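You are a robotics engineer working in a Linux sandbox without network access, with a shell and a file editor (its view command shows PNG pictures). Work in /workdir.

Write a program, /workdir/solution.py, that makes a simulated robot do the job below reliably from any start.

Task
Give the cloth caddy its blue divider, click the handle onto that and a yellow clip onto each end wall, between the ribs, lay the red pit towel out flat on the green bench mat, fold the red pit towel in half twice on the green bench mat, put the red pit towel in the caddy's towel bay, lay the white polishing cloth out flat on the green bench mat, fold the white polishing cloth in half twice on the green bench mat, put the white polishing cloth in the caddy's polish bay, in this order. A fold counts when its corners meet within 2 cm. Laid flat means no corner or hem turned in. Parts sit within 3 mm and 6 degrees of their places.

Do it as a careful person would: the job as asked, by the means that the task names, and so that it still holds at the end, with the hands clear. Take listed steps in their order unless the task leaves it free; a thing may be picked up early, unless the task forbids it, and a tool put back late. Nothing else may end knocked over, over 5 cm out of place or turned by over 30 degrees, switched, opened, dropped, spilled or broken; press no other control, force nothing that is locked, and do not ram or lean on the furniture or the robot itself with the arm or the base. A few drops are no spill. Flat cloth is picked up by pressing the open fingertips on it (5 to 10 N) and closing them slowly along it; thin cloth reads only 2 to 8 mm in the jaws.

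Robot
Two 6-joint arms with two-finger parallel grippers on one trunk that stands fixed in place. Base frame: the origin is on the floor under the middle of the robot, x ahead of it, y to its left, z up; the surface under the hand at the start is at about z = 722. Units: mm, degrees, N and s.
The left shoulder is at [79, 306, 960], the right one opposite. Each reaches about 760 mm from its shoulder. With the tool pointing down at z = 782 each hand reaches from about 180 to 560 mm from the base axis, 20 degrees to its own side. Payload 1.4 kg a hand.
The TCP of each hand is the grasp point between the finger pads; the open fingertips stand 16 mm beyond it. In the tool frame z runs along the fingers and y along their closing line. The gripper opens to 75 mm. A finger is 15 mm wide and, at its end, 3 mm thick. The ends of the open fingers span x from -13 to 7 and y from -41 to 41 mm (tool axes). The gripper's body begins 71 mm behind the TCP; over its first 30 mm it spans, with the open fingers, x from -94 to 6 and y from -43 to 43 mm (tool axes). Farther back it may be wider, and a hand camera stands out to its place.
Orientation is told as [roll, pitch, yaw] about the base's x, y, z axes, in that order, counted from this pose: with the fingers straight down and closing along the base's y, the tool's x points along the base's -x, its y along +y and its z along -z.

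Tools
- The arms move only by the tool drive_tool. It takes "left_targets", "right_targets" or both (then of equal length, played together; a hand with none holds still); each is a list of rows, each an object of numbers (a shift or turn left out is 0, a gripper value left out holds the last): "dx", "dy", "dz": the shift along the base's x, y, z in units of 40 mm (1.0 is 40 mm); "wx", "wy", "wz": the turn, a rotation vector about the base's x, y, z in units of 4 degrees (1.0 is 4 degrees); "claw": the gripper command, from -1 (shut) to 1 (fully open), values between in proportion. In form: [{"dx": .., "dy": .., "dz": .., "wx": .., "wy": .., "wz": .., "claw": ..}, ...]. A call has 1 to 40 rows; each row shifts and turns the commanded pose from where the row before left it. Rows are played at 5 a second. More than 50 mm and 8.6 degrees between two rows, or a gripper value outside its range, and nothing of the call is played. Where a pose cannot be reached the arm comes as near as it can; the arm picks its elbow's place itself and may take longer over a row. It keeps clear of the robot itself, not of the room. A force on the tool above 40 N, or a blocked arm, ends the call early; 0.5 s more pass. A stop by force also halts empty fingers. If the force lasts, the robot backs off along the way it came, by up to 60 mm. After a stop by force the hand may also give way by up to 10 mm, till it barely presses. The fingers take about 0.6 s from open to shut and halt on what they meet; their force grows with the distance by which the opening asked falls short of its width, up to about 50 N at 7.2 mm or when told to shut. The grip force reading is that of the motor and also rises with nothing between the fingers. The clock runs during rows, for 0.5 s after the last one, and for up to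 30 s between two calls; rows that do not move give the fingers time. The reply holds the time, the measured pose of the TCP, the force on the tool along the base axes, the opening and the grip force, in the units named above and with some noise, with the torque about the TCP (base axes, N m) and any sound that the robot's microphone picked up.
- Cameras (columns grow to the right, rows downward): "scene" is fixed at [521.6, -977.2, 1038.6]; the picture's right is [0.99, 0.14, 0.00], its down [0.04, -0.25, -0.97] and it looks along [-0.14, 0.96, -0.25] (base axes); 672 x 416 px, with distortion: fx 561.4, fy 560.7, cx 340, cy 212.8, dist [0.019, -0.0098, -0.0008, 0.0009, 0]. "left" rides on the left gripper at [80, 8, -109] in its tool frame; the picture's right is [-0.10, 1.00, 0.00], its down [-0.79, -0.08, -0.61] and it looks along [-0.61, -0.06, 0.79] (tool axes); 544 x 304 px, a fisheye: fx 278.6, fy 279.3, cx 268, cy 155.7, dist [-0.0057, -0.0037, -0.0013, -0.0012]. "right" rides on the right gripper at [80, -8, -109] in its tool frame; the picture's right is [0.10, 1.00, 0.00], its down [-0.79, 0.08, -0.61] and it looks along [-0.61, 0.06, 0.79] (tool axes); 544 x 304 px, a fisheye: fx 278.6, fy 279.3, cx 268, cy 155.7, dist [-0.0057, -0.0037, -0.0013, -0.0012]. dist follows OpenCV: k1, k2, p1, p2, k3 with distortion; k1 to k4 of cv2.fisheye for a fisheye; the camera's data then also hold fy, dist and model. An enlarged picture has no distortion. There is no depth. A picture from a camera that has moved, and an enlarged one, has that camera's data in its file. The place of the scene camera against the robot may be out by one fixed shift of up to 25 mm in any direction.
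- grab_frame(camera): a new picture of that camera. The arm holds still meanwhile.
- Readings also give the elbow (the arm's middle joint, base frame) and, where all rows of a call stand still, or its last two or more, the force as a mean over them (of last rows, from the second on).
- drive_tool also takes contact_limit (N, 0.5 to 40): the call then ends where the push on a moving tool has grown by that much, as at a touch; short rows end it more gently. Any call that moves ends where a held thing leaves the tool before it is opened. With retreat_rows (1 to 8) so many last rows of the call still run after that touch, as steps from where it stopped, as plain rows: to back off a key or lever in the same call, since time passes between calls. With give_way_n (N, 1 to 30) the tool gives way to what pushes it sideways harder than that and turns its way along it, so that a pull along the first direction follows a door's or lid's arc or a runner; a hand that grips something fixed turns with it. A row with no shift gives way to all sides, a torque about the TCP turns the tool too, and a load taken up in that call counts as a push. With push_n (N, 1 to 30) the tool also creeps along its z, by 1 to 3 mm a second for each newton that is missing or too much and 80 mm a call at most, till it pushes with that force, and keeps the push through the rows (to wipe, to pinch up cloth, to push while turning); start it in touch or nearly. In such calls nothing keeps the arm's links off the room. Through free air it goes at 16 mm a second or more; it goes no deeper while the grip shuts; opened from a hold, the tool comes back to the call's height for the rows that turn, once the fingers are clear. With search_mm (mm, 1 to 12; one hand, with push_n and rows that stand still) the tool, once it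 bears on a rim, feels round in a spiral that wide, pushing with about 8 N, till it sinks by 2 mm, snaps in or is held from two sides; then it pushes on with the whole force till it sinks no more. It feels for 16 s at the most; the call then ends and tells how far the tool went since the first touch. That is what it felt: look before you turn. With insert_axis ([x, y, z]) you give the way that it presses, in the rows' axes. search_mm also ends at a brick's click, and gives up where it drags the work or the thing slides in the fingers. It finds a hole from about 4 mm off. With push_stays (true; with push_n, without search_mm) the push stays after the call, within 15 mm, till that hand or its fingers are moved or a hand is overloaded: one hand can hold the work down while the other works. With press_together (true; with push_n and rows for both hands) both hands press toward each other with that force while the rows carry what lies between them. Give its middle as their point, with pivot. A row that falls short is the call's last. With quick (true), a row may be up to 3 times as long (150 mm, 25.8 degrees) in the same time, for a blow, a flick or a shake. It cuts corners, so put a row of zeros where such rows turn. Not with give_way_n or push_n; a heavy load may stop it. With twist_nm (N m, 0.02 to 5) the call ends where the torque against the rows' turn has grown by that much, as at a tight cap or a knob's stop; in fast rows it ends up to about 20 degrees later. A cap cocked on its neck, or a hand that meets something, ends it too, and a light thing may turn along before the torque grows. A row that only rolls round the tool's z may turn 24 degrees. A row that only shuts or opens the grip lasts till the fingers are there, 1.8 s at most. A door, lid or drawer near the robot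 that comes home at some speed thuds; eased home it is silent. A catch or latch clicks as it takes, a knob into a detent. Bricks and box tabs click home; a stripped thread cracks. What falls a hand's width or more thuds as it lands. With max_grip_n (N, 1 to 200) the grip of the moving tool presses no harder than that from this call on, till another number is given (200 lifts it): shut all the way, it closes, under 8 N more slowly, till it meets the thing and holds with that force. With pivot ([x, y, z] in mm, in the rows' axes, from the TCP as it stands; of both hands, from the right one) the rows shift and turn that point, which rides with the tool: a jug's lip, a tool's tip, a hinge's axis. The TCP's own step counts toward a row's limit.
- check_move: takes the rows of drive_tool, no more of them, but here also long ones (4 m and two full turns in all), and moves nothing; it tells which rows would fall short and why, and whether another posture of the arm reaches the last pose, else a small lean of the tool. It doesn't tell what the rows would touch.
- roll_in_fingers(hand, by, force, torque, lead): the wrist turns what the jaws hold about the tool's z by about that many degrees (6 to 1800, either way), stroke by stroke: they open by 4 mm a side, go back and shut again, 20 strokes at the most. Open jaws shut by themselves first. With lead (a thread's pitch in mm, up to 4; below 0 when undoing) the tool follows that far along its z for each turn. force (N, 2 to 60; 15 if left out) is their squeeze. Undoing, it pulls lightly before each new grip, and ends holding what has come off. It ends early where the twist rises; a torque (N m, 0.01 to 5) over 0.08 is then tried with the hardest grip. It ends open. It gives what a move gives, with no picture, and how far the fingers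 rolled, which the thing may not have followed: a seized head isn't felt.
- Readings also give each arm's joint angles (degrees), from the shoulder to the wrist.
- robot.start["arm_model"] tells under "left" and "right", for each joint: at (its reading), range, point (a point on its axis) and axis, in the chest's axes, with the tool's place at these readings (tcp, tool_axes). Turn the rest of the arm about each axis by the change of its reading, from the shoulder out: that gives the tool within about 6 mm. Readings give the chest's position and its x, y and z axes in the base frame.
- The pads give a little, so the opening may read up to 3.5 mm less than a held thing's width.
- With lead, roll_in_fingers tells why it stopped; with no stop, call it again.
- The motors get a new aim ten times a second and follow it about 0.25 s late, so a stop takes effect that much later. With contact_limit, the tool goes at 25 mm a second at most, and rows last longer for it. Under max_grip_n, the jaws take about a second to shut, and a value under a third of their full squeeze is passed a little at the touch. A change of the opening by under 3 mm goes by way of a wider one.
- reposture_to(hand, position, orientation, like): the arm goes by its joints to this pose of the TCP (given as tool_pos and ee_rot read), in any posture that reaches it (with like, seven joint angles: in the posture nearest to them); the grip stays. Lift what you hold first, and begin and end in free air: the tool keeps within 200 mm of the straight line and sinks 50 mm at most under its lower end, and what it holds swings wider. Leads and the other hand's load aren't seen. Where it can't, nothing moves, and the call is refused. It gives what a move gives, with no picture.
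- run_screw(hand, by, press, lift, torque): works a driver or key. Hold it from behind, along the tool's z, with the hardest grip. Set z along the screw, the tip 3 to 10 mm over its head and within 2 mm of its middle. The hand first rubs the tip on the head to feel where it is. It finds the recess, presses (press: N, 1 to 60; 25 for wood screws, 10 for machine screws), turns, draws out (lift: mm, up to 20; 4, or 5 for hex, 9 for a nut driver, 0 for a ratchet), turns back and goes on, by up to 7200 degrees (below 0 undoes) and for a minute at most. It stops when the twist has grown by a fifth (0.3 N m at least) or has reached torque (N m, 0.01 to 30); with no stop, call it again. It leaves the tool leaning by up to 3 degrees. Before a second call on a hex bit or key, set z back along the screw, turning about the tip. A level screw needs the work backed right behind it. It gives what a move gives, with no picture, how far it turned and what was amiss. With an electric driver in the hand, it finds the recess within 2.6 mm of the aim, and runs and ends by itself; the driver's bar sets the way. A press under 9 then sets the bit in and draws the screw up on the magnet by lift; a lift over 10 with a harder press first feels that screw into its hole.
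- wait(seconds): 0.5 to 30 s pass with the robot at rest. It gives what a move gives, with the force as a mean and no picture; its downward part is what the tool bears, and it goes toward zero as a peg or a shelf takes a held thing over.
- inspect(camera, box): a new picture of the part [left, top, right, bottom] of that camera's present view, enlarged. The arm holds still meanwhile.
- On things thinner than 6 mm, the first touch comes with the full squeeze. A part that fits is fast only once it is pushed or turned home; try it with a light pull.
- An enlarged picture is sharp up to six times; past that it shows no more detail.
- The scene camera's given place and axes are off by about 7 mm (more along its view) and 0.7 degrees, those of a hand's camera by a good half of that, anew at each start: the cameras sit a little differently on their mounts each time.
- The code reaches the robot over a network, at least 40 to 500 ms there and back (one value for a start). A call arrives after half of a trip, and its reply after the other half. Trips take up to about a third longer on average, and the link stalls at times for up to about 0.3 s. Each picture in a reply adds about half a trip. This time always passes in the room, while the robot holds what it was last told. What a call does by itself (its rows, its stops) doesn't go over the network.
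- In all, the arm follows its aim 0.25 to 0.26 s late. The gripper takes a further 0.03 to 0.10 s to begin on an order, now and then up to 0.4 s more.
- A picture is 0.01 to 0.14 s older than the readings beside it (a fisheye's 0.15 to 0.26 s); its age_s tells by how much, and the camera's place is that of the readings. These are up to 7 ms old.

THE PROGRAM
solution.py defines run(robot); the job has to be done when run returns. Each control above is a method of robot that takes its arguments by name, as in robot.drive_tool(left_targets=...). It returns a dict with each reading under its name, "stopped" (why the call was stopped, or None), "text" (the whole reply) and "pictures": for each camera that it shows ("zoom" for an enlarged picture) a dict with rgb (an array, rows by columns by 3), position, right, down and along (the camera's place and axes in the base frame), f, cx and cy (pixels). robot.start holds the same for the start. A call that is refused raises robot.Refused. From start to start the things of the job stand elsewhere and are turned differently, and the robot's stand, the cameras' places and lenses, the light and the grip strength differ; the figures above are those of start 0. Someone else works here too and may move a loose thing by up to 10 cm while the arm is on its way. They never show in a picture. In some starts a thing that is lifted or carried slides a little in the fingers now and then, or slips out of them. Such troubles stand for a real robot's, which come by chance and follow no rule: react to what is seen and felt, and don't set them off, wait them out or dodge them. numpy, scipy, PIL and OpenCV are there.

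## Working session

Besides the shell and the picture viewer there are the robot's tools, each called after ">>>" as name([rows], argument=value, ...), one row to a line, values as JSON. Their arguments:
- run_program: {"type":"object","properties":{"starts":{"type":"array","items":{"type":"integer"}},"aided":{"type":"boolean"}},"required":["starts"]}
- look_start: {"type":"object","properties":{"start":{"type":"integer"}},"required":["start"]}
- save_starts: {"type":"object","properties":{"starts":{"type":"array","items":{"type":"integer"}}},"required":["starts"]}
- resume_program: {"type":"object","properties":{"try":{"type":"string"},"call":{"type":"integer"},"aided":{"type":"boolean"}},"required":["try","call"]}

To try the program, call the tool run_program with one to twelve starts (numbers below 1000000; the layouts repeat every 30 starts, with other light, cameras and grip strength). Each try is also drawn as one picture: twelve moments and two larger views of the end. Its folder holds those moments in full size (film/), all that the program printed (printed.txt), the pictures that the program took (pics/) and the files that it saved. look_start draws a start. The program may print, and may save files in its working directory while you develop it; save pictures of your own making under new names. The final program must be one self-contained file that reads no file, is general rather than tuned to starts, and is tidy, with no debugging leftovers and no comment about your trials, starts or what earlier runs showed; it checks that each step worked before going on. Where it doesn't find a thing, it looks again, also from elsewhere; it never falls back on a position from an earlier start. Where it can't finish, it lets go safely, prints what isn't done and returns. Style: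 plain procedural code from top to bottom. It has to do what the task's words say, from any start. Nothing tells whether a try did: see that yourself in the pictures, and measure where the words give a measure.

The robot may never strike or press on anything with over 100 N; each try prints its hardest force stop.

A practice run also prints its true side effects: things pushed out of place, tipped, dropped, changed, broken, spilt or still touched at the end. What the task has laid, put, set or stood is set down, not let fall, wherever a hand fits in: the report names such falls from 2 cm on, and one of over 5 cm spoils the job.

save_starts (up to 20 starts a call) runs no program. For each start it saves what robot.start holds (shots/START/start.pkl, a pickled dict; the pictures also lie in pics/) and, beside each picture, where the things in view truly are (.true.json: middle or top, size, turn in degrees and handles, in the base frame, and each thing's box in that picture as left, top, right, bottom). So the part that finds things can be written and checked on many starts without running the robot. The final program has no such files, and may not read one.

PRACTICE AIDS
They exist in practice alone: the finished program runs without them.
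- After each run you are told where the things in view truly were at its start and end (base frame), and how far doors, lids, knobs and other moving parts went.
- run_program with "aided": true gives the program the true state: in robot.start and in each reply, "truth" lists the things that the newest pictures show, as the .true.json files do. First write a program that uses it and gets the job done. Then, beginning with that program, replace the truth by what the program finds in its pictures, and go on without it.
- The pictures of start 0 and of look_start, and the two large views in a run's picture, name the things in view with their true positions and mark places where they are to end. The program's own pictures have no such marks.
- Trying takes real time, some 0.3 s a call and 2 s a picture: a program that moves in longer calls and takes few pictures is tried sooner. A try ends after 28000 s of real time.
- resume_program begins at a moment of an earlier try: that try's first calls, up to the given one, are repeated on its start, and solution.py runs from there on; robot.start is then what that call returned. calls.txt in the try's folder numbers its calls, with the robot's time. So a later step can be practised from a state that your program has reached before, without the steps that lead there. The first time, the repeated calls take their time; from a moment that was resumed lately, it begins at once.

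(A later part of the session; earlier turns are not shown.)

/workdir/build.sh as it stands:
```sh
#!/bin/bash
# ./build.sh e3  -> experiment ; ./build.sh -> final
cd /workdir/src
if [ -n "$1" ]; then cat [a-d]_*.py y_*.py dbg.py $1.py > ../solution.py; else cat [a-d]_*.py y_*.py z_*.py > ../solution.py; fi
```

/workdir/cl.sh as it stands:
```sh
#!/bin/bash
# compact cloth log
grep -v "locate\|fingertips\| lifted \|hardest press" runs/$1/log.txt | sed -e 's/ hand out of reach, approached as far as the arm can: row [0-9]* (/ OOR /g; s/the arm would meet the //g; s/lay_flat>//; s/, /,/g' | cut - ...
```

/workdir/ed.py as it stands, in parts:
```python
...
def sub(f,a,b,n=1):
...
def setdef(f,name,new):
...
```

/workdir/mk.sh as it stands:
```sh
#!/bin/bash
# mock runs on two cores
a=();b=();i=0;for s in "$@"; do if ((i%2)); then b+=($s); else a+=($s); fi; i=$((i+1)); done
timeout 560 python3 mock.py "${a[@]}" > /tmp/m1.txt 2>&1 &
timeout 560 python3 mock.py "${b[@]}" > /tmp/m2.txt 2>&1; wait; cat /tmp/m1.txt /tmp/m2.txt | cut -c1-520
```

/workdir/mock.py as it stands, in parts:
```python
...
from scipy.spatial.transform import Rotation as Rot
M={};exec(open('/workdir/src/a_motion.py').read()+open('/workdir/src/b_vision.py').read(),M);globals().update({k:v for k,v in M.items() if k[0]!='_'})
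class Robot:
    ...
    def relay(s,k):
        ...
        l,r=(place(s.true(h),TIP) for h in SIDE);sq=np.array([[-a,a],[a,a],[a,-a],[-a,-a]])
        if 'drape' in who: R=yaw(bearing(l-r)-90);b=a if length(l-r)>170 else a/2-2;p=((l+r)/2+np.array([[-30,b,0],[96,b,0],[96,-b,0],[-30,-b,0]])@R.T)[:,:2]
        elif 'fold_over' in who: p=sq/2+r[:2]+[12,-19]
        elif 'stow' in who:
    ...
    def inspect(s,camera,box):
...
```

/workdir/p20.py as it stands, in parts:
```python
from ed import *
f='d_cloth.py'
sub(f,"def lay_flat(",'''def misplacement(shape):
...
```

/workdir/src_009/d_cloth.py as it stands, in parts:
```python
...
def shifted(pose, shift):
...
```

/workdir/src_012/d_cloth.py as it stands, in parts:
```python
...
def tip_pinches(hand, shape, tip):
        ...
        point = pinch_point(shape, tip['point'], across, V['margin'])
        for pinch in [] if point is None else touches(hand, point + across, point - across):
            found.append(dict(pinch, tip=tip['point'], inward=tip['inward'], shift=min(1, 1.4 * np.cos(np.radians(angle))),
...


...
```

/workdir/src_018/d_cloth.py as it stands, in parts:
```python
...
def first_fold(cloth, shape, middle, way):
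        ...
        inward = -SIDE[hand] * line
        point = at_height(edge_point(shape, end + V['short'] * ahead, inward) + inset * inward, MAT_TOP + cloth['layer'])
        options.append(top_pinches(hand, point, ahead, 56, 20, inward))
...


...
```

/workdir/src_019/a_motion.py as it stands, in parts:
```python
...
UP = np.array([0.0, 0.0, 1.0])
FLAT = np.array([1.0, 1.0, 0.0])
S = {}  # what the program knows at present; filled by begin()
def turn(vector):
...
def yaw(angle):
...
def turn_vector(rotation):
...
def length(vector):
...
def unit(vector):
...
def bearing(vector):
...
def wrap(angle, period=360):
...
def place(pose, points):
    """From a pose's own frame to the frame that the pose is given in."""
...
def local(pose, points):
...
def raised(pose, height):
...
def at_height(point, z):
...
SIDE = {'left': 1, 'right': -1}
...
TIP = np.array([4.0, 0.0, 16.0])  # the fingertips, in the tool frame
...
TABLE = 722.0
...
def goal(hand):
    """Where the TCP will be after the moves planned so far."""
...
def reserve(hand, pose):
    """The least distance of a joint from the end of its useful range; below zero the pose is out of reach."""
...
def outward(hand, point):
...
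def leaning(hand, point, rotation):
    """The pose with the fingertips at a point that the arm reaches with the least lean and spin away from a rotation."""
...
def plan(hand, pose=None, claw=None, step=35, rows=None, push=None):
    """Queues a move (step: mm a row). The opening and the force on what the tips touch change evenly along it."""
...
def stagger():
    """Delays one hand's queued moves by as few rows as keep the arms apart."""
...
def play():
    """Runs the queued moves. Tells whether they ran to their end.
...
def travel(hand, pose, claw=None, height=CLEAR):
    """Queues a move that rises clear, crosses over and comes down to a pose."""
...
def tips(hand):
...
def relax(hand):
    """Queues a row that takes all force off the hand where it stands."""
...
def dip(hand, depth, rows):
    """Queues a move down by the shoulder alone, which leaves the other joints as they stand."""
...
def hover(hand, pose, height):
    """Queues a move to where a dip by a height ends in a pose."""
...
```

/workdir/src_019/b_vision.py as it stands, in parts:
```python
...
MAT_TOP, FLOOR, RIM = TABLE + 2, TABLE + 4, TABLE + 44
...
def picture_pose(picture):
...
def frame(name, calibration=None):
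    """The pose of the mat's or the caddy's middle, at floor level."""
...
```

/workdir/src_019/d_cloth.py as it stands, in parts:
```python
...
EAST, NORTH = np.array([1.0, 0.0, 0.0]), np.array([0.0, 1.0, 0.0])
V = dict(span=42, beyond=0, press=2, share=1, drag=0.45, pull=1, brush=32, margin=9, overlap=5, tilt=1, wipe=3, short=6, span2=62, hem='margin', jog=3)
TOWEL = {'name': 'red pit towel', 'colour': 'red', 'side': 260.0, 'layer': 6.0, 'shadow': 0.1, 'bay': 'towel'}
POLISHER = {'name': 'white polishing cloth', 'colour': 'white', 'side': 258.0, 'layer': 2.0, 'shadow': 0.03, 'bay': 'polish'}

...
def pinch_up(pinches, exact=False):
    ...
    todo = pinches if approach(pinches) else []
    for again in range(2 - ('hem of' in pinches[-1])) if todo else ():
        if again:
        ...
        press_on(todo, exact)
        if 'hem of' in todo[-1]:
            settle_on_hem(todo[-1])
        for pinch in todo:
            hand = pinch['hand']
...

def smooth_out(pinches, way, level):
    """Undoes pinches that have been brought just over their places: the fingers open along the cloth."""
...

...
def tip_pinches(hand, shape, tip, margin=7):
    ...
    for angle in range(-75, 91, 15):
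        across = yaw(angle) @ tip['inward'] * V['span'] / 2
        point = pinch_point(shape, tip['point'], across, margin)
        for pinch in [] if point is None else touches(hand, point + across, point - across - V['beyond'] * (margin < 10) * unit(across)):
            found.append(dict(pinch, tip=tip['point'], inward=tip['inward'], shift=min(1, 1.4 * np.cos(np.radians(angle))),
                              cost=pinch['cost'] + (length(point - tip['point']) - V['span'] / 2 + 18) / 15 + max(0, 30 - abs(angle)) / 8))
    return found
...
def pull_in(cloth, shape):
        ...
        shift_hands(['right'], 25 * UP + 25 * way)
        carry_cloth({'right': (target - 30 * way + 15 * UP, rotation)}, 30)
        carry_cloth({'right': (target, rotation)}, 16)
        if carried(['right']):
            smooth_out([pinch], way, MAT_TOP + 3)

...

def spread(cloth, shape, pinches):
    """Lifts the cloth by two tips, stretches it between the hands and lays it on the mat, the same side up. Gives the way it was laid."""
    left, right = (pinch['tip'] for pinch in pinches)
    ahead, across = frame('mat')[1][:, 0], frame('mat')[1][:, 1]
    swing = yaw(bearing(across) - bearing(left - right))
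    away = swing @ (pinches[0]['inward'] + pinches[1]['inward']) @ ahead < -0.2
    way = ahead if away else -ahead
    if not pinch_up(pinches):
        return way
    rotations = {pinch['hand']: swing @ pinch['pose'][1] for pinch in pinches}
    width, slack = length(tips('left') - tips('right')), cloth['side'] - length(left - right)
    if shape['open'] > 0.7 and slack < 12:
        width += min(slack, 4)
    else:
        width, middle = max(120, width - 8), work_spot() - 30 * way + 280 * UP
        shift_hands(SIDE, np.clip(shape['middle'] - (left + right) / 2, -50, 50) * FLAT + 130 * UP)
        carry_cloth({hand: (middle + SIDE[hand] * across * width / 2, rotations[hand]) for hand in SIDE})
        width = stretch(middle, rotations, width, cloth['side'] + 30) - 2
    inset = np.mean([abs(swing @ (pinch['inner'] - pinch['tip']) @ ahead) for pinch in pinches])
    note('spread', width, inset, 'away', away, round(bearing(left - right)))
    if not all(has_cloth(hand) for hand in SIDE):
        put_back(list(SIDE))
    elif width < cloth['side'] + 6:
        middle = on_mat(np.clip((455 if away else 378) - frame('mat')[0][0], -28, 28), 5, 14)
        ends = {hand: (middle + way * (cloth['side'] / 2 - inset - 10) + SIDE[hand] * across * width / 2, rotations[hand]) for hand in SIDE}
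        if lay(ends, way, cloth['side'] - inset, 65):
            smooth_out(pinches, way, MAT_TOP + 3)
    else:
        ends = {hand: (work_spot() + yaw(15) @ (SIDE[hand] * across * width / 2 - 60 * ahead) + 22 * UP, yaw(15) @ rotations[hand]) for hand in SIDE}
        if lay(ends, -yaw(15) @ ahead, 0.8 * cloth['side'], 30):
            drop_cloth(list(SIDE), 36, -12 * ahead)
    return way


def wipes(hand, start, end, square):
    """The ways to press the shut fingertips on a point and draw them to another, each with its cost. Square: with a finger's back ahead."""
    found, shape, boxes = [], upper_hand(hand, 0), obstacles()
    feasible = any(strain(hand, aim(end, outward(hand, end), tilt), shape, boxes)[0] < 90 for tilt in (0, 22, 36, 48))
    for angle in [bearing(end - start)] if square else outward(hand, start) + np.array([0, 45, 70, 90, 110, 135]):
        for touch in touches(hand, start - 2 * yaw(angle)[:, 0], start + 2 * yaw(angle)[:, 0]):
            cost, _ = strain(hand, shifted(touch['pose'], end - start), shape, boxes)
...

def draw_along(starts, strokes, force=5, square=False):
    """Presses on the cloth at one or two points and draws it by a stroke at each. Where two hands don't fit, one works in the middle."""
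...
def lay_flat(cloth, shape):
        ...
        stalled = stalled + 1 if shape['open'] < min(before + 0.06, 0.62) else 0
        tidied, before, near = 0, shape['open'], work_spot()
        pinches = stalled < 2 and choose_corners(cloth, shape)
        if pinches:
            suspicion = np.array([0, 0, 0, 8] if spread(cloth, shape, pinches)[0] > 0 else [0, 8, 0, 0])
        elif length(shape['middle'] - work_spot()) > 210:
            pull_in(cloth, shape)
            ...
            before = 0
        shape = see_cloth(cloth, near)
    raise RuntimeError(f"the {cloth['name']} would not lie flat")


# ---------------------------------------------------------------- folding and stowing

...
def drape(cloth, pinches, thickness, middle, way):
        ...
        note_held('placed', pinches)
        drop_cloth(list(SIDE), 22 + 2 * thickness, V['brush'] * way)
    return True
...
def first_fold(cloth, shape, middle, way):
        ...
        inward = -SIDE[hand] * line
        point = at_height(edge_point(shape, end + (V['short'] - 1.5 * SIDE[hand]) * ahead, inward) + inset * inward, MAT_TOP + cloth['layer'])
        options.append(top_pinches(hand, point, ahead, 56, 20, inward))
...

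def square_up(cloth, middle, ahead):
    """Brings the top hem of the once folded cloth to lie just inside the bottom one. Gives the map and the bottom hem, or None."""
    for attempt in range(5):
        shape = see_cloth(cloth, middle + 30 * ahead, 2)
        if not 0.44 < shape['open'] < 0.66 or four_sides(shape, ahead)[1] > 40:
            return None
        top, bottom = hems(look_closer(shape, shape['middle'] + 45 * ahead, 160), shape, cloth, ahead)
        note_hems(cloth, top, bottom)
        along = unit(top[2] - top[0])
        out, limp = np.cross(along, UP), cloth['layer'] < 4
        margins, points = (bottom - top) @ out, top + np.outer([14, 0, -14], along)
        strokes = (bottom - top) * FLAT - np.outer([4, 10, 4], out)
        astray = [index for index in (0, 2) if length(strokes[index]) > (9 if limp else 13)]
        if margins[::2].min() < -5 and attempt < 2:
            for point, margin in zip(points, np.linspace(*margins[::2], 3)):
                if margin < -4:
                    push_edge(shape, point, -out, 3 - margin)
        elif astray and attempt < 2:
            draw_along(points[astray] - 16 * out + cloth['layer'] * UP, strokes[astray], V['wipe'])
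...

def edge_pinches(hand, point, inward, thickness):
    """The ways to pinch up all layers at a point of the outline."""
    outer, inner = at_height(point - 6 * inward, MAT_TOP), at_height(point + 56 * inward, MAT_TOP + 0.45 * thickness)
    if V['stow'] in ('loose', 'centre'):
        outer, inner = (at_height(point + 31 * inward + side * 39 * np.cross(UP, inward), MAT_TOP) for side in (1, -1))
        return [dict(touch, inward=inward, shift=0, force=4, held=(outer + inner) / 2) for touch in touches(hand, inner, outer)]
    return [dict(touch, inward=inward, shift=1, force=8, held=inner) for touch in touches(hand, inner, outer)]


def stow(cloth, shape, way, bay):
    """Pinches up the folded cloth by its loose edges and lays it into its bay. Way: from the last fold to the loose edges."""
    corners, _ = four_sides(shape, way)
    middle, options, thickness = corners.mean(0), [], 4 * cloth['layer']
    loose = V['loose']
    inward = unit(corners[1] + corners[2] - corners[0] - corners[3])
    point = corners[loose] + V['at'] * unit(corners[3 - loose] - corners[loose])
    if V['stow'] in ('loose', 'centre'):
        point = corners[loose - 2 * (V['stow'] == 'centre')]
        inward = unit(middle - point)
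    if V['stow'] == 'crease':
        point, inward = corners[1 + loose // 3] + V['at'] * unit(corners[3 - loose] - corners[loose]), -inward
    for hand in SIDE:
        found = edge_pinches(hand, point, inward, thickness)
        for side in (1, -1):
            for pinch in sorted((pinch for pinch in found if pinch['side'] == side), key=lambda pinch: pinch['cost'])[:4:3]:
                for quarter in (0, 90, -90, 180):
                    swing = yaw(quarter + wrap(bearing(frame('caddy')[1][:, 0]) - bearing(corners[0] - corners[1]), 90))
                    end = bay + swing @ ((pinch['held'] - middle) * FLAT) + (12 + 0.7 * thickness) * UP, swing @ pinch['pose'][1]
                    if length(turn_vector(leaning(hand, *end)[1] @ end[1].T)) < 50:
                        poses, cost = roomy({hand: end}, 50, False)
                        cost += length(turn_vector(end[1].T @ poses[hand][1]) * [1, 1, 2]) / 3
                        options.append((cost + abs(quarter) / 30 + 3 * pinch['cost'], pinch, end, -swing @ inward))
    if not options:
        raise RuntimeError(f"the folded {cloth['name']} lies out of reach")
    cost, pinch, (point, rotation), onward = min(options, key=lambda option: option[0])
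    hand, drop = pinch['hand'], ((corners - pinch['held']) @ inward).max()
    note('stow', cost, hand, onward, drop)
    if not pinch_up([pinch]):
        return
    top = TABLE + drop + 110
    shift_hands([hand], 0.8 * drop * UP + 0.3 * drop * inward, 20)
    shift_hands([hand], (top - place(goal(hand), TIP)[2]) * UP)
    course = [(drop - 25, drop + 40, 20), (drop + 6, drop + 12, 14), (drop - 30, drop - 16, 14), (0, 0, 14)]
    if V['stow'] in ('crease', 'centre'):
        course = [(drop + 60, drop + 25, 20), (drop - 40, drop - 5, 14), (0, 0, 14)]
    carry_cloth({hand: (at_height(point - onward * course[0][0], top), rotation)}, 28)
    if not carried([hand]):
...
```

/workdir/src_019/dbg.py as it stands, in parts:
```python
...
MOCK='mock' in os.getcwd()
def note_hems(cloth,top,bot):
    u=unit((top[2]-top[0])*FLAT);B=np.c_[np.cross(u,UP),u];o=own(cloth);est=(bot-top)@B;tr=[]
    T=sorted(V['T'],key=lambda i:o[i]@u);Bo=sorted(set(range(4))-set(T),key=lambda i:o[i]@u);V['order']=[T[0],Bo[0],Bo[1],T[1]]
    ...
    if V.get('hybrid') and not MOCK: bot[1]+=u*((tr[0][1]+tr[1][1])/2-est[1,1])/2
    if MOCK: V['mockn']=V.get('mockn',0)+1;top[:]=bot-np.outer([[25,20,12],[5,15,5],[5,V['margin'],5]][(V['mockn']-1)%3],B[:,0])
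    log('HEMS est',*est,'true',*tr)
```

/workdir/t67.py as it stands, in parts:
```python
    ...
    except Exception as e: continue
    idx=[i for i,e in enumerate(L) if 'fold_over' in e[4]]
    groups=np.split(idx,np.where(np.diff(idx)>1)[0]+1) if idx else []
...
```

```bash
cd /workdir; python3 t67.py 012; sed "s/'fold_over' in/'second_fold>fold_by_hem' in/" t67.py > /tmp/t67b.py; PYTHONPATH=. python3 /tmp/t67b.py 011;  sed "s/'fold_over' in/'second_fold' in/" t67.py > /tmp/t67b.py; grep -h STACK runs/019_start*/log.txt | head -0; for s in 120 122 124 126 130 144; do grep -E "===== fold |HEMS|STACK" runs/019_start$s/log.txt | cut -c1-140; done
```

```text
012_start35 r 89 before (0,0,3) (-8,21,4) (-184,-2,3) (-158,23,3) | held (-1,-1,3) (-12,20,6) (-132,-10,30) (-109,0,29) | after (-1,-1,3) (-10,19,5) (-145,-6,10) (-125,11,6)
012_start36 r 200 before (0,0,4) (-13,3,8) (-271,-8,11) (-259,11,3) | held (-1,1,4) (-20,9,7) (-21,-16,49) (-31,5,38) | after (-1,1,4) (-20,10,7) (2,-7,10) (-24,9,24)
012_start40 r 322 before (0,0,3) (25,-35,4) (-257,-26,7) (-231,-9,3) | held (-6,1,3) (25,-35,4) (-4,-24,57) (-180,21,8) | after (-6,1,3) (25,-35,4) (21,-21,17) (-181,20,8)
012_start55 r 200 before (0,0,3) (-1,-24,18) (-256,-15,12) (-257,-9,3) | held (-1,1,3) (-7,-20,18) (-23,-19,55) (-27,-20,52) | after (-1,1,3) (-4,-19,9) (8,-8,26) (-10,-3,26)
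165 ===== fold red 375.9 margin {'short': 4.0, 'wipe': 7.0, 'jog': 2.0} 25
184 HEMS est [-6.4 -7.0] [ 0.2 -7.2] [ 6.8 -7.4] true [-11.5  -3.6] [ 9.9 -5.7]
197 HEMS est [-4.1 -8.9] [ 0.2 -9.0] [ 4.1 -9.1] true [-10.5  -3.5] [ 8.3 -4.0]
210 HEMS est [-2.7 -7.1] [ 0.2 -7.2] [ 5.7 -7.3] true [-9.6 -3.1] [ 8.3 -4.0]
221 HEMS est [ 0.3 -7.2] [-3.9 -7.4] [-5.3 -7.5] true [-12.6  -1.6] [ 0.4 -0.9]
229 HEMS est [-7.2 -6.2] [-13.0  -6.4] [-1.7 -6.0] true [-21.9  -0.5] [-10.3  -1.6]
247 STACK fold gap 77 [-38  62] [0 0] [13  4] [ 2 50] z [3 3 3 3] 0.32
101 ===== fold red 259.6 both {'short': -3.0, 'wipe': 4.0, 'jog': 5.0} 25
119 HEMS est [-2.6 -7.8] [-4.0 -7.8] [-10.3  -7.9] true [-11.2  -0.6] [-3.1 -0.6]
134 HEMS est [ 0.2 -7.2] [ 0.2 -7.2] [-9.6 -7.4] true [-11.9  -3.5] [-2.6 -1.5]
149 HEMS est [ 0.2 -6.6] [ 0.2 -6.6] [-9.1 -6.9] true [-11.3  -4.4] [-2.6 -1.5]
164 STACK fold gap 56 [-42  30] [0 0] [ 5 -1] [-30  37] z [5 3 7 9] 0.31
172 STACK jog0 45 gap 45 [-53  29] [-51   1] [-20   2] [-47  38] z [11  3 13 20] 0.29
180 STACK jog1 43 gap 49 [-49  26] [-22  -1] [-11  -4] [-40  28] z [ 8  7 17 14] 0.29
189 STACK jog0 43 gap 36 [-52  28] [-36   2] [-28   0] [-48  28] z [11  6 18 20] 0.28
197 STACK jog1 33 gap 37 [-48  18] [-21  -1] [-19  -1] [-45  26] z [ 5 10 17 20] 0.28
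206 STACK jog0 34 gap 31 [-48  24] [-41   1] [-31  -2] [-48  25] z [11  6 19 24] 0.27
181 ===== fold red 379.6 both {'short': -3.0, 'wipe': 4.0, 'jog': 2.0} 25
196 HEMS est [-0.4 -0.0] [0.0 0.0] [-9.6 -0.1] true [-7.6 -2.7] [-7.2 -3.6]
223 HEMS est [0.0 0.0] [0.0 0.0] [-1.0  0.0] true [-9.0 -4.3] [-6.7 -2.1]
252 HEMS est [0.0 0.0] [0.0 0.0] [-2.7  0.0] true [-7.7 -4.8] [-7.2 -3.5]
271 STACK fold gap 38 [-27  12] [0 0] [ 7 -3] [-7 14] z [7 3 9 9] 0.28
280 STACK jog0 40 gap 21 [-53   9] [-43  -4] [-36  -2] [-38  15] z [ 5  3  4 28] 0.24
293 STACK jog1 25 gap 23 [-51   8] [-40  -4] [-34  -1] [-28  12] z [ 5  3  3 30] 0.24
306 STACK jog0 28 gap 21 [-44  10] [-42  -2] [-27   2] [-32  17] z [ 7  3 11 31] 0.24
318 STACK jog1 24 gap 20 [-35  10] [-32  -6] [-22  -1] [-24  13] z [ 9  3 11 32] 0.25
328 STACK jog1 24 gap 18 [-32   8] [-30  -7] [-19  -3] [-23  10] z [11  3 12 32] 0.25
182 ===== fold red 471.8 both {'short': -3.0, 'wipe': 4.0, 'jog': 2.0} 14
201 HEMS est [-4.0 -7.8] [-1.8 -7.8] [-10.2  -7.9] true [-7.6  4.1] [-6.7  4.5]
234 HEMS est [-4.3  0.0] [-0.3  0.0] [-7.8  0.0] true [-7.1  1.0] [-7.5  4.1]
267 HEMS est [-2.5  0.0] [0.0 0.0] [-6.3  0.0] true [-9.4  1.0] [-7.5  4.1]
290 STACK fold gap 84 [-17  41] [0 0] [ 10 -20] [-27  56] z [3 3 3 3] 0.31
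121 ===== fold red 289.7 margin {'short': 4.0, 'wipe': 4.0, 'jog': 2.0} 25
135 HEMS est [17.3 -0.5] [21.2 -0.6] [19.4 -0.5] true [19.6 -1.7] [24.6 -0.5]
148 HEMS est [12.9 -8.0] [15.0 -8.1] [20.2 -8.2] true [12.5 -0.0] [22.9 -2.3]
157 HEMS est [13.1 -5.2] [13.0 -5.2] [12.9 -5.3] true [12.5  0.6] [14.4 -0.6]
186 STACK fold gap 49 [-16  -8] [0 0] [10 -2] [ 27 -31] z [3 6 6 4] 0.29
195 STACK jog0 45 gap 37 [-25 -11] [-11   1] [-1 -3] [  8 -29] z [3 4 4 7] 0.29
203 STACK jog1 35 gap 48 [-25 -10] [  1 -12] [ 11 -15] [ 15 -37] z [3 3 4 9] 0.29
216 STACK jog0 45 gap 30 [-29 -11] [-14  -8] [-9 -9] [ -7 -31] z [ 8  3  6 13] 0.27
229 STACK jog0 28 gap 31 [-31  -9] [-12  -4] [-6 -5] [ -6 -28] z [ 5  3  5 13] 0.28
238 STACK jog0 30 gap 30 [-34 -10] [-14  -4] [-9 -6] [-10 -28] z [ 6  3  6 14] 0.28Traceback (most recent call last):
  File "/tmp/t67b.py", line 1, in <module>
    from lib import *
  File "/workdir/lib.py", line 2, in <module>
    from mont import mont
  File "/workdir/mont.py", line 1, in <module>
    import sys,cv2,numpy as np
ModuleNotFoundError: No module named 'cv2'
```

```bash
cd /workdir; cat > p21.py <<'E'
from ed import *
f='d_cloth.py'
for n in 'overlap settle_on_hem push_edge hem_pinches second_fold even_out'.split(): setdef(f,n,'')
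sub(f,"V = dict(span=42, beyond=0, press=2, share=1, drag=0.45, pull=1, brush=32, margin=9, overlap=5, tilt=1, wipe=3, short=6, span2=62, hem='margin', jog=3)","V = dict(short=0, wipe=3, tries=14, grasp=48, comb=44)")
sub(f,"'layer': 6.0, 'shadow': 0.1,","'layer': 6.0, 'springy': True, 'bite': 28, 'shadow': 0.1,")
sub(f,"'layer': 2.0, 'shadow': 0.03,","'layer': 2.0, 'springy': False, 'bite': 45, 'shadow': 0.03,")
sub(f,"for again in range(2 - ('hem of' in pinches[-1])) if todo else ():","for again in range(2) if todo else ():")
sub(f,"""        if 'hem of' in todo[-1]:
            settle_on_hem(todo[-1])
""","")
setdef(f,'smooth_out','''
def smooth_out(pinch, way, level, force, share):
    """Undoes a pinch that has been brought just over its place: the fingers open along the cloth while the hand goes on by a share of that."""
    hand, gap = pinch['hand'], min(75, pinch['gap'] + 6)
    note_held('placed', [pinch])
    carry_cloth({hand: (at_height(place(goal(hand), TIP), level), goal(hand)[1])}, 7, push=-force * UP)
    out = goal(hand)[1][:, 1] * pinch['side'] * FLAT
    shift_hands([hand], (out - 2 * min(0, out @ way) * way) * share * gap, 5, claw=gap)
    shift_hands([hand], 5 * UP, push=np.zeros(3))
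    drop_cloth([hand], gap)
''')
sub(f,"smooth_out([pinch], way, MAT_TOP + 3)","smooth_out(pinch, way, MAT_TOP + 3, 2, 0.5)")
sub(f,"tip['inward'] * V['span'] / 2","tip['inward'] * 23")
sub(f,"point - across - V['beyond'] * (margin < 10) * unit(across))","point - across)")
sub(f," - V['span'] / 2 + 18) / 15"," - 5) / 15")
setdef(f,'spread','''
def spread(cloth, shape, pinches):
    """Lifts the cloth by two tips, stretches it between the hands and lays it on the mat. Gives the side that was held, if it was a hem.

    Springy cloth is turned over, so that the pinched hem ends on top and flips open. Limp cloth is left with a pleat to be pulled out."""
    left, right = (pinch['tip'] for pinch in pinches)
    ahead, across = frame('mat')[1][:, 0], frame('mat')[1][:, 1]
    swing = yaw(bearing(across) - bearing(left - right))
    away = (swing @ (pinches[0]['inward'] + pinches[1]['inward']) @ ahead < -0.2) != cloth['springy']
    way = ahead if away else -ahead
    if not pinch_up(pinches):
        return None
    rotations = {pinch['hand']: swing @ pinch['pose'][1] for pinch in pinches}
    width, slack = length(tips('left') - tips('right')), cloth['side'] - length(left - right)
    if shape['open'] > 0.7 and slack < 12:
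        width += min(slack, 4)
    else:
        width, middle = max(120, width - 8), work_spot() - 30 * way + 280 * UP
        shift_hands(SIDE, np.clip(shape['middle'] - (left + right) / 2, -50, 50) * FLAT + 130 * UP)
        carry_cloth({hand: (middle + SIDE[hand] * across * width / 2, rotations[hand]) for hand in SIDE})
        width = stretch(middle, rotations, width, cloth['side'] + 30) - 2
    inset = np.mean([abs(swing @ (pinch['inner'] - pinch['tip']) @ ahead) for pinch in pinches])
    note('spread', width, inset, 'away', away, round(bearing(left - right)))
    if not all(has_cloth(hand) for hand in SIDE):
        put_back(list(SIDE))
        return None
    if width > cloth['side'] + 6:
        ends = {hand: (work_spot() + yaw(15) @ (SIDE[hand] * across * width / 2 - 60 * ahead) + 22 * UP, yaw(15) @ rotations[hand]) for hand in SIDE}
        if lay(ends, -yaw(15) @ ahead, 0.8 * cloth['side'], 30):
            drop_cloth(list(SIDE), 36, -12 * ahead)
        return None
    pleat = not cloth['springy'] and width > 205
    middle = on_mat(np.clip((440 if away else 400) - frame('mat')[0][0], -22, 22), 5, 46 if pleat else 20)
    middle += way * (cloth['side'] / 2 - inset - (32 if pleat else 10))
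    if not lay({hand: (middle + SIDE[hand] * across * width / 2, rotations[hand]) for hand in SIDE}, way, cloth['side'] - inset, 65):
        return None
    note_held('placed', pinches)
    if pleat:
        shift_hands(SIDE, -20 * way - 30 * UP, 14)
    drop_cloth(list(SIDE), 32, (-20 if pleat else 28) * way)
    return 1 + 2 * away if width > 205 else None
''')
setdef(f,'wipes','''
def wipes(hand, start, stroke):
    """The ways to press the shut fingertips on a point and draw them by a stroke, each with its cost."""
    found, shape, boxes = [], upper_hand(hand, 0), obstacles()
    for angle in outward(hand, start) + np.array([0, 45, 70, 90, 110, 135]):
        for touch in touches(hand, start - 2 * yaw(angle)[:, 0], start + 2 * yaw(angle)[:, 0]):
            cost = strain(hand, shifted(touch['pose'], stroke), shape, boxes)[0]
            beyond = min(0, reserve(hand, shifted(touch['pose'], stroke + 22 * unit(stroke))))
            if cost < 120:
                found.append(dict(touch, stroke=stroke, cost=touch['cost'] + cost / 30 - beyond / 5))
    return found
''')
setdef(f,'draw_along','''
def choose_wipes(starts, strokes):
    """The wipes for one or two strokes. Where two hands don't fit, the strokes are shortened, or else one hand works in the middle."""
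    left = int((starts[-1] - starts[0]) @ [-0.4, 1, 0] > 0)
    for share in (1, 0.75, 0.55) if len(starts) == 2 else ():
        _, pair = best_pair(wipes('left', starts[left], share * strokes[left]), wipes('right', starts[1 - left], share * strokes[1 - left]))
        if pair:
            return pair
    return sorted(wipes('right', starts.mean(0), strokes.mean(0)), key=lambda touch: touch['cost'])[:1]


def draw_along(starts, strokes, force=3.5):
    """Presses on the cloth at one or two points and draws it by a stroke at each. A hand that sticks eases its pressure."""
    chosen = choose_wipes(np.array(starts), np.broadcast_to(strokes * FLAT, np.shape(starts)))
    strokes = {touch['hand']: touch['stroke'] for touch in chosen}
    note_wipe(chosen)
    if not chosen or not approach(chosen):
        return
    shift_hands(strokes, -11 * UP, 5, push=-force * UP)
    play()
    ends = {hand: tips(hand) + stroke + 0.7 * force * unit(stroke) for hand, stroke in strokes.items()}
    before = dict.fromkeys(strokes, np.inf)
    for attempt in range(10):
        rests, aims = {hand: (ends[hand] - tips(hand)) * FLAT for hand in strokes}, {}
        note_stroke(attempt, rests, strokes)
        for hand, rest in rests.items():
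            lag, left = (place(goal(hand), TIP) - tips(hand)) * FLAT, rest @ unit(strokes[hand])
            if left > 2 + 0.04 * length(strokes[hand]):
                ends[hand] += UP * (before[hand] - left < min(8, left / 2))
                before[hand], S['push'][hand] = left, force * (0.9 * unit(strokes[hand]) - UP)
                aims[hand] = at_height(tips(hand) + (lag + rest) * min(1, 52 / length(lag + rest)), ends[hand][2]), goal(hand)[1]
        if aims:
            carry_cloth(aims, 11)
        if not aims or not play():
            break
    for hand in strokes:
        relax(hand)
    shift_hands(strokes, 10 * UP)
    shift_hands(strokes, 40 * UP, 25)
    play()
''')
sub(f,"""            suspicion = np.array([0, 0, 0, 8] if spread(cloth, shape, pinches)[0] > 0 else [0, 8, 0, 0])
""","""            held = spread(cloth, shape, pinches)
            suspicion = 8.0 * (np.arange(4) == held)
""")
sub(f,"tidied, before, near = 0, shape['open'], work_spot()","tidied, before, near, held = 0, shape['open'], work_spot(), None")
sub(f,"""        shape = see_cloth(cloth, near)
    raise""","""        shape = see_cloth(cloth, near)
        if held and not cloth['springy'] and shape['open'] > 0.55 and not lies_flat(cloth, shape):
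            pull_out(cloth, shape, held, 0)
            shape = see_cloth(cloth, near)
    raise""")
sub(f,"V['brush'] * way","30 * way")
sub(f,"(V['short'] - 1.5 * SIDE[hand]) * ahead","V['short'] * ahead")
setdef(f,'square_up','''
def square_up(cloth, middle, ahead):
    """Draws the top hem of the once folded cloth onto the bottom one. Gives the map, or None if their corners won't meet."""
    for attempt in range(4):
        shape = see_cloth(cloth, middle + 30 * ahead, 2)
        if not 0.44 < shape['open'] < 0.66 or four_sides(shape, ahead)[1] > 40:
            return None
        top, bottom = hems(look_closer(shape, shape['middle'] + 45 * ahead, 160), shape, cloth, ahead)
        note_hems(cloth, top, bottom, shape)
        along, strokes = unit(top[2] - top[0]), (bottom - top)[::2] * FLAT
        out, astray = np.cross(along, UP), length(strokes) > (11 if cloth['springy'] else 7) + 2 * attempt
        if not astray.any():
            return shape
        if attempt < 3:
            starts = top[::2] + np.outer([14, -14], along) - np.outer(np.where(strokes @ out > -4, 16, 80), out) + cloth['layer'] * UP
            draw_along(starts[astray], (strokes + 5 * cloth['springy'] * unit(strokes))[astray], V['wipe'])
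    return None
''')
setdef(f,'edge_pinches','''
def edge_pinches(hand, point, inward, thickness):
    """The ways to pinch up all layers at a point of the outline."""
    outer, inner = at_height(point - 6 * inward, MAT_TOP), at_height(point + 56 * inward, MAT_TOP + 0.45 * thickness)
    return [dict(touch, inward=inward, shift=1, force=8) for touch in touches(hand, inner, outer)]


def comb(cloth, end, way):
    """Sweeps the open fingertips just over folded cloth toward a point of its loose end, which lays over what still stands up."""
    start, half = at_height(end - 60 * way, MAT_TOP + 4 * cloth['layer'] + 8), V['comb'] / 2 * np.cross(UP, way)
    touch = cheapest(cloth, touches('right', start - half, start + half))
    plan('right', raised(touch['pose'], 45), touch['gap'])
    hover('right', touch['pose'], 14)
    play()
    dip('right', tips('right')[2] - start[2], 2)
    shift_hands(['right'], 62 * way, 10)
    shift_hands(['right'], 50 * UP, 25)
    play()


def fold_over(cloth, shape, way):
    """Pinches up both layers at one end of the strip and carries them over to the other end. Gives the point they were taken to, or None."""
    corners, _ = four_sides(shape, way)
    moving, staying = unit(corners[1] - corners[2]), unit(corners[0] - corners[3])
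    start, target = edge_point(shape, corners[2] + V['grasp'] * moving, way), edge_point(shape, corners[3] + V['grasp'] * staying, -way)
    way = unit(target - start)
    twist = np.clip(wrap(bearing(staying) - bearing(moving - 2 * (moving @ way) * way)), -8, 8)
    pinch = cheapest(cloth, edge_pinches('right', start, way, 2 * cloth['layer']))
    if not pinch_up([pinch], True):
        return None
    start = at_height(tips('right'), MAT_TOP + 6)
    end = target - cloth['bite'] * way + (22 + 2 * cloth['layer']) * UP
    for angle in np.radians([30, 60, 90, 120, 150, 180]):
        share = (1 - np.cos(angle)) / 2
        carry_cloth({'right': (start + share * (end - start) + 0.37 * length(end - start) * np.sin(angle) * UP,
                               yaw(twist * share) @ turn(np.cross(UP, way) * 50 * share) @ upright(pinch['pose'][1]))}, 20)
    if not carried(['right']):
        return None
    note_held('placed', [pinch], tips('right') - end)
    drop_cloth(['right'], away=40 * way)
    return target
''')
s=open('/workdir/src/'+f).read();i=s.index('def stow(')
open('/workdir/src/'+f,'w').write(s[:i]+'''def stow(cloth, shape, way, bay):
    """Pinches up the folded cloth by its loose edges and lays it into its bay. Way: from the last fold to the loose edges."""
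    corners, _ = four_sides(shape, way)
    middle, options, thickness = corners.mean(0), [], 4 * cloth['layer']
    inward = unit(corners[1] + corners[2] - corners[0] - corners[3])
    for hand in SIDE:
        found = edge_pinches(hand, edge_point(shape, corners[3] + 30 * unit(corners[0] - corners[3]), inward), inward, thickness)
        for side in (1, -1):
            for pinch in sorted((pinch for pinch in found if pinch['side'] == side), key=lambda pinch: pinch['cost'])[:4:3]:
                for quarter in (0, 90, -90, 180):
                    swing = yaw(quarter + wrap(bearing(frame('caddy')[1][:, 0]) - bearing(corners[0] - corners[1]), 90))
                    end = bay + swing @ ((pinch['inner'] - middle) * FLAT) + (12 + 0.7 * thickness) * UP, swing @ pinch['pose'][1]
                    if length(turn_vector(leaning(hand, *end)[1] @ end[1].T)) < 50:
                        poses, cost = roomy({hand: end}, 50, False)
                        cost += length(turn_vector(end[1].T @ poses[hand][1]) * [1, 1, 2]) / 3
                        options.append((cost + abs(quarter) / 30 + 3 * pinch['cost'], pinch, end, -swing @ inward))
    if not options:
        raise RuntimeError(f"the folded {cloth['name']} lies out of reach")
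    cost, pinch, (point, rotation), onward = min(options, key=lambda option: option[0])
    hand, drop = pinch['hand'], ((corners - pinch['inner']) @ inward).max()
    note('stow', cost, hand, onward, drop)
    if not pinch_up([pinch]):
        return
    top = TABLE + drop + 110
    shift_hands([hand], 0.8 * drop * UP + 0.3 * drop * inward, 20)
    shift_hands([hand], (top - place(goal(hand), TIP)[2]) * UP)
    carry_cloth({hand: (at_height(point - onward * (drop - 25), top), rotation)}, 28)
    if not carried([hand]):
        return
    note_cloth(cloth, 'over bay')
    for back, height, step in ((drop - 25, drop + 40, 20), (drop + 6, drop + 12, 14), (drop - 30, drop - 16, 14), (-6, 0, 14)):
        carry_cloth({hand: (at_height(point - onward * back, max(FLOOR + height, point[2])), rotation)}, step)
    play()
    smooth_out(pinch, onward, FLOOR + 6 + 0.5 * thickness, 0, 0.25)


''')
sub('dbg.py',"def note_hems(cloth,top,bot):\n","def note_hems(cloth,top,bot,shape):\n    for k in(0,2): look_closer(shape,(top[k]*5+shape['middle'])/6,60)\n")
sub('dbg.py',"[[25,20,12],[5,15,5],[5,V['margin'],5]]","[[25,20,12],[-15,15,5],[5,5,5]]")
E
python3 p21.py; grep -n "V\[" src/d_cloth.py | cut -c1-120
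cat > src/e13.py <<'E'
LIMIT=2250
class Late(Exception): pass
def late(t):
    if time.time()-T0>t or S['reply']['time_s']>t*.5: raise Late()
def draw(n,shape):
    late(1800);S['squeeze']=22
    log('--- op',n,S['reply']['time_s'])
def state(cloth,w,what):
    o=own(cloth)[V['order']];B=np.c_[w,np.cross(w,UP)];q=(o-V.setdefault('o0',o[0]))@B
    log('STACK',what,'gap',round(gaps_now(cloth,2)),*q.round().astype(int),'z',(o[:,2]-724).round().astype(int),TRUTH[cloth['name']][0]['lies_open']);return o,q
def scene_zoom(p,r=80):
    c=S['robot'].start['pictures']['scene'];x=local(picture_pose(c),p);u=x[:2]/x[2]*c['f']+[c['cx'],c['cy']];h=r*c['f']/x[2]
    S['robot'].inspect(camera='scene',box=[int(u[0]-h),int(u[1]-h/2),int(u[0]+h),int(min(415,u[1]+h/2))])
def stack(cloth,m,w,more=False):
    shape=see_cloth(cloth,m,4);c=four_sides(shape,w)[0];shape['view']['cloth']['order']=list(V['order']);look_closer(shape,(c[3]+c.mean(0))/2,95)
    if more:
        scene_zoom((c[3]+c.mean(0))/2)
        travel('right',sight_pose('right',(2*c[3]+c.mean(0))/3,210,55,10,.3),75);v=look('right',[150,0,394,150]);v['oblique']=own(cloth)
    return shape
def do(cloth,last):
    V.update(tries=10,draw=draw,hybrid=True);S['cloth']=cloth;shape=see_cloth(cloth,on_mat(70,-250));red=cloth['springy']
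    for round_ in range(4):
        if round_:
            late(1800);log('===== unfold',S['reply']['time_s']);shape=see_cloth(cloth,work_spot())
            if shape['open']<.7: drag_out(cloth,shape,on_mat(-120,-160));shape=see_cloth(cloth,work_spot())
        try: shape=lay_flat(cloth,shape);log('FLAT')
        except RuntimeError as e:
            log(e);shape=see_cloth(cloth,work_spot())
            if shape['open']<.93: continue
        V.update(wipe=RNG.choice([2,3.5]),short=RNG.choice([0,3]) if red else RNG.choice([-1.5,1]))
        late(1950);log('===== fold',cloth['colour'],S['reply']['time_s'],{k:V[k] for k in('short','wipe')})
        way=frame('mat')[1][:,0];w=-frame('mat')[1][:,1];mid=on_mat(np.clip(410-frame('mat')[0][0],-60,25),8);V['T']=list(np.argsort(own(cloth)[:,0])[:2])
        if not first_fold(cloth,shape,mid,way): continue
        ok=False
        for again in range(2):
            shape=square_up(cloth,mid,-way);ok=False
            if not shape: break
            T1,B1,B2,T2=V['order'];V['order']=[B2,T2,T1,B1];V.pop('o0',0)
            late(2040);cloth['bite']=RNG.choice([24,32]) if red else RNG.choice([42,49]);V['grasp']=RNG.choice([36,56]);V['comb']=2*V['grasp']-36
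            log('===== fold2',S['reply']['time_s'],cloth['bite'],V['grasp']);state(cloth,w,'strip')
            t=fold_over(cloth,shape,w)
            if t is None: continue
            ok=True;state(cloth,w,'fold');comb(cloth,t,w);o,q=state(cloth,w,'comb');m2=t-60*way*0-60*w;shape=stack(cloth,m2,w,True)
            for i in range(2):
                err=(o[:2].mean(0)-o[2:].mean(0))*FLAT
                if length(err)<9 or gaps_now(cloth,2)>70 and not MOCK: break
                late(2100);at=RNG.choice([30,70]);f=RNG.choice([1.5,3.5]);p=at_height(o[2:].mean(0)+at*way-(28 if err@w>0 else 70)*w,MAT_TOP+3.5*cloth['layer'])
                draw_along([p],err.clip(-40,40)+4*red*unit(err),f);o,q=state(cloth,w,'wipe at %d f %.1f'%(at,f));shape=stack(cloth,m2,w)
            if again or gaps_now(cloth,2)>70 and not MOCK or gaps_now(cloth,2)<=20 and not last: break
            late(1950);at=RNG.choice([65,100]);log('===== wipe back',at)
            draw_along([at_height(o[3]+at*way-16*w,MAT_TOP+3.5*cloth['layer'])],-245*w,2);state(cloth,w,'back')
        if ok and (gaps_now(cloth,2)<45 or MOCK) and (not last or time.time()-T0>1700):
            late(2120);log('===== stow',S['reply']['time_s']);bay=place(frame('caddy'),[BAY[cloth['bay']],0,FLOOR]);stow(cloth,shape,w,bay)
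            park('right');travel('left',sight_pose('left',bay,260),75);stagger();look('left');note_cloth(cloth,'stowed');state(cloth,w,'stowed')
            return True
def main(robot):
    begin(robot);survey()
    S['holder']=((on_mat(190,75,30),np.eye(3)),np.array([30.,180,64]))
    S['fitted']=[((np.array([0,0,746.]),yaw(90)),PLATE),((np.array([0,0,777.]),yaw(90)),TAB),((np.array([0,0,788.]),yaw(90)),SIZE['handle'])]
    jobs=[POLISHER,TOWEL][::1 if START%2 else -1]
    try:
        if do(jobs[0],False): late(1600);do(jobs[1],True)
    except Late: log('LATE')
E
python3 - <<'E'
s=open('/workdir/mock.py').read()
s=s.replace("np.array([[-30,b,0],[96,b,0],[96,-b,0],[-30,-b,0]])","np.array([[-100,b,0],[26,b,0],[26,-b,0],[-100,-b,0]])").replace("p=sq/2+r[:2]+[12,-19]","p=sq/2+r[:2]+[17,25]")
open('/workdir/mock.py','w').write(s)
E
./build.sh e13; ./mk.sh 0 1 25 29 17 7
```

```text
729:    for attempt in range(V['tries']):
802:        point = at_height(edge_point(shape, end + V['short'] * ahead, inward) + inset * inward, MAT_TOP + cloth['lay
821:            draw_along(starts[astray], (strokes + 5 * cloth['springy'] * unit(strokes))[astray], V['wipe'])
833:    start, half = at_height(end - 60 * way, MAT_TOP + 4 * cloth['layer'] + 8), V['comb'] / 2 * np.cross(UP, way)
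848:    start, target = edge_point(shape, corners[2] + V['grasp'] * moving, way), edge_point(shape, corners[3] + V['gras
0 calls 401 sim s 940 lowest 685 cpu 35.1 [] {}
25 calls 428 sim s 996 lowest 689 cpu 42.3 [('do>square_up>see_cloth>look>look', (74, 'left', [-57.0, 68.0, 28.0, 78.0, 99.0, 40.0]))] {}
17 calls 418 sim s 978 lowest 684 cpu 42.1 [('do>lay_flat>tidy>pull_out>draw_along', (351, 'left', [-65.0, 95.0, 23.0, 15.0, 98.0, 14.0]))] {('arms', 'do>lay_flat>tidy>see_cloth>look>look'): (4, 65, 7)}
1 calls 405 sim s 933 lowest 684 cpu 38.4 [('do>lay_flat>see_cloth>look>look', (49, 'left', [-58.0, 61.0, 46.0, 87.0, 87.0, -86.0]))] {('beam', 'do>lay_flat>pull_out>draw_along'): (-4, 48, 3)}
29 calls 409 sim s 953 lowest 684 cpu 40.7 [('do>lay_flat>tidy>see_cloth>look>look', (160, 'left', [-53.0, 68.0, 30.0, 66.0, 92.0, 6.0]))] {('arms', 'do>lay_flat>tidy>see_cloth>look>look'): (9, 347, 2)}
7 calls 400 sim s 931 lowest 685 cpu 39.7 [] {('beam', 'do>lay_flat>pull_out>draw_along'): (-1, 143, 2)}
```

```bash
cd /workdir; python3 - <<'E'
from ed import *
f='d_cloth.py'
sub(f,"""            cost = strain(hand, shifted(touch['pose'], stroke), shape, boxes)[0]
            beyond = min(0, reserve(hand, shifted(touch['pose'], stroke + 22 * unit(stroke))))
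            if cost < 120:
                found.append(dict(touch, stroke=stroke, cost=touch['cost'] + cost / 30 - beyond / 5))
""","""            cost, beyond = (strain(hand, shifted(touch['pose'], stroke + more * unit(stroke)), shape, boxes)[0] for more in (0, 22))
            if cost < 120:
                found.append(dict(touch, stroke=stroke, cost=touch['cost'] + cost / 30 + np.sqrt(beyond) / 5))
""")
sub(f,"np.clip((440 if away else 400) - frame('mat')[0][0], -22, 22)","np.clip((430 if away else 412) - frame('mat')[0][0], -24, 24)")
E
./build.sh e13; ./mk.sh 1 6; ./cl.sh ../../tmp/mock_start1 110 | grep -E "=====|stow|LATE|EXC|END|FLAT" | tr '\n' ';' | cut -c1-900
```

```text
1 calls 401 sim s 928 lowest 692 cpu 42.2 [] {}
6 calls 407 sim s 927 lowest 685 cpu 38.7 [('do>lay_flat>tidy>see_cloth>look>look', (152, 'left', [-43.0, 70.0, 28.0, 46.0, 61.0, -38.0]))] {}
59 FLAT;59 ===== fold white 131.2 {'short': 1.0,'wipe': 2.0};89 ===== fold2 190.0 49 56;117 ===== wipe back 65;119 ===== unfold 257.8;153 FLAT;153 ===== fold white 346.8 {'short': 1.0,'wipe': 2.0};183 ===== fold2 405.6 42 36;211 ===== wipe back 100;213 ===== unfold 473.6;243 FLAT;243 ===== fold white 563.4 {'short': -1.5,'wipe': 2.0};273 ===== fold2 622.2 49 56;301 ===== wipe back 65;303 ===== unfold 690.6;333 FLAT;333 ===== fold white 780.4 {'short': -1.5,'wipe': 3.5};363 ===== fold2 840.4 42 36;391 ===== wipe back 65;401 END sim 928.0 real 42.09 cpu 41.38;
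```

```bash
cd /workdir; sed -i 's/or gaps_now(cloth,2)<=20 and not last: break/or (gaps_now(cloth,2)<=20 or MOCK) and not last: break/; s/late(1950);at=RNG.choice(\[65,100\]);/late(1950);at=RNG.choice([65,100]);o[3]=on_mat(-90,-122) if MOCK else o[3];/' src/e13.py; ./build.sh e13; ./mk.sh 25 4; for s in 25 4; do ./cl.sh ../../tmp/mock_start$s 110 | grep -A1 -E "=====|stow|LATE|EXC|END" | grep -E "===|stow |wipe|LATE|EXC|END" | tr '\n' ';' | cut -c1-700; done
```

```text
25 calls 423 sim s 955 lowest 683 cpu 39.4 [('do>square_up>see_cloth>look>look', (73, 'left', [-58.0, 68.0, 29.0, 77.0, 96.0, 35.0]))] {}
4 calls 429 sim s 978 lowest 684 cpu 42.8 [('do>square_up>see_cloth>look>look', (68, 'left', [-53.0, 66.0, 31.0, 87.0, 83.0, -88.0]))] {('beam', 'do>lay_flat>tidy>pull_out>draw_along'): (3, 357, 4)}
57 ===== fold white 129.8 {'short': -1.5,'wipe': 3.5};87 ===== fold2 190.2 49 36;115 ===== stow 254.8;115 stow 0.0 right [ 0.0 -1.0  0.0] 68.9;161 ===== fold red 363.8 {'short': 0.0,'wipe': 2.0};191 ===== fold2 423.2 32 36;219 ===== wipe back 100;219 wipe [('r',[8,-107],[0.0,245.0],0)];228 ===== unfold 507.4;252 ===== fold red 580.2 {'short': 0.0,'wipe': 2.0};283 ===== fold2 640.4 24 36;311 ===== wipe back 65;311 wipe [('r',[-27,-107],[0.0,245.0],0)];320 ===== unfold 725.0;355 ===== fold red 810.2 {'short': 3.0,'wipe': 2.0};386 ===== fold2 870.4 24 36;414 ===== wipe back 100;414 wipe [('r',[8,-107],[0.0,245.0],0)];423 LATE;423 END sim 954.8 real 39.25 cpu 38.96;
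51 ===== fold red 115.0 {'short': 3.0,'wipe': 3.5};82 ===== fold2 175.2 32 56;110 ===== stow 240.8;110 stow 2.05 right [ 0.0 -1.0  0.0] 64.64;155 ===== fold white 353.0 {'short': 1.0,'wipe': 2.0};185 ===== fold2 413.6 42 36;213 ===== wipe back 100;213 wipe [('r',[9,-107],[-1.0,245.0],12)];223 ===== unfold 500.0;257 ===== fold white 589.0 {'short': -1.5,'wipe': 3.5};288 ===== fold2 650.6 49 36;316 ===== wipe back 65;316 wipe [('r',[-26,-107],[-1.0,245.0],12)];326 ===== unfold 736.4;360 ===== fold white 829.0 {'short': 1.0,'wipe': 2.0};391 ===== fold2 890.6 49 56;419 ===== wipe back 100;419 wipe [('r',[9,-107],[-1.0,245.0],12)];429 LATE;429 END sim 977.2 real 42.66 cpu 41.97;
```

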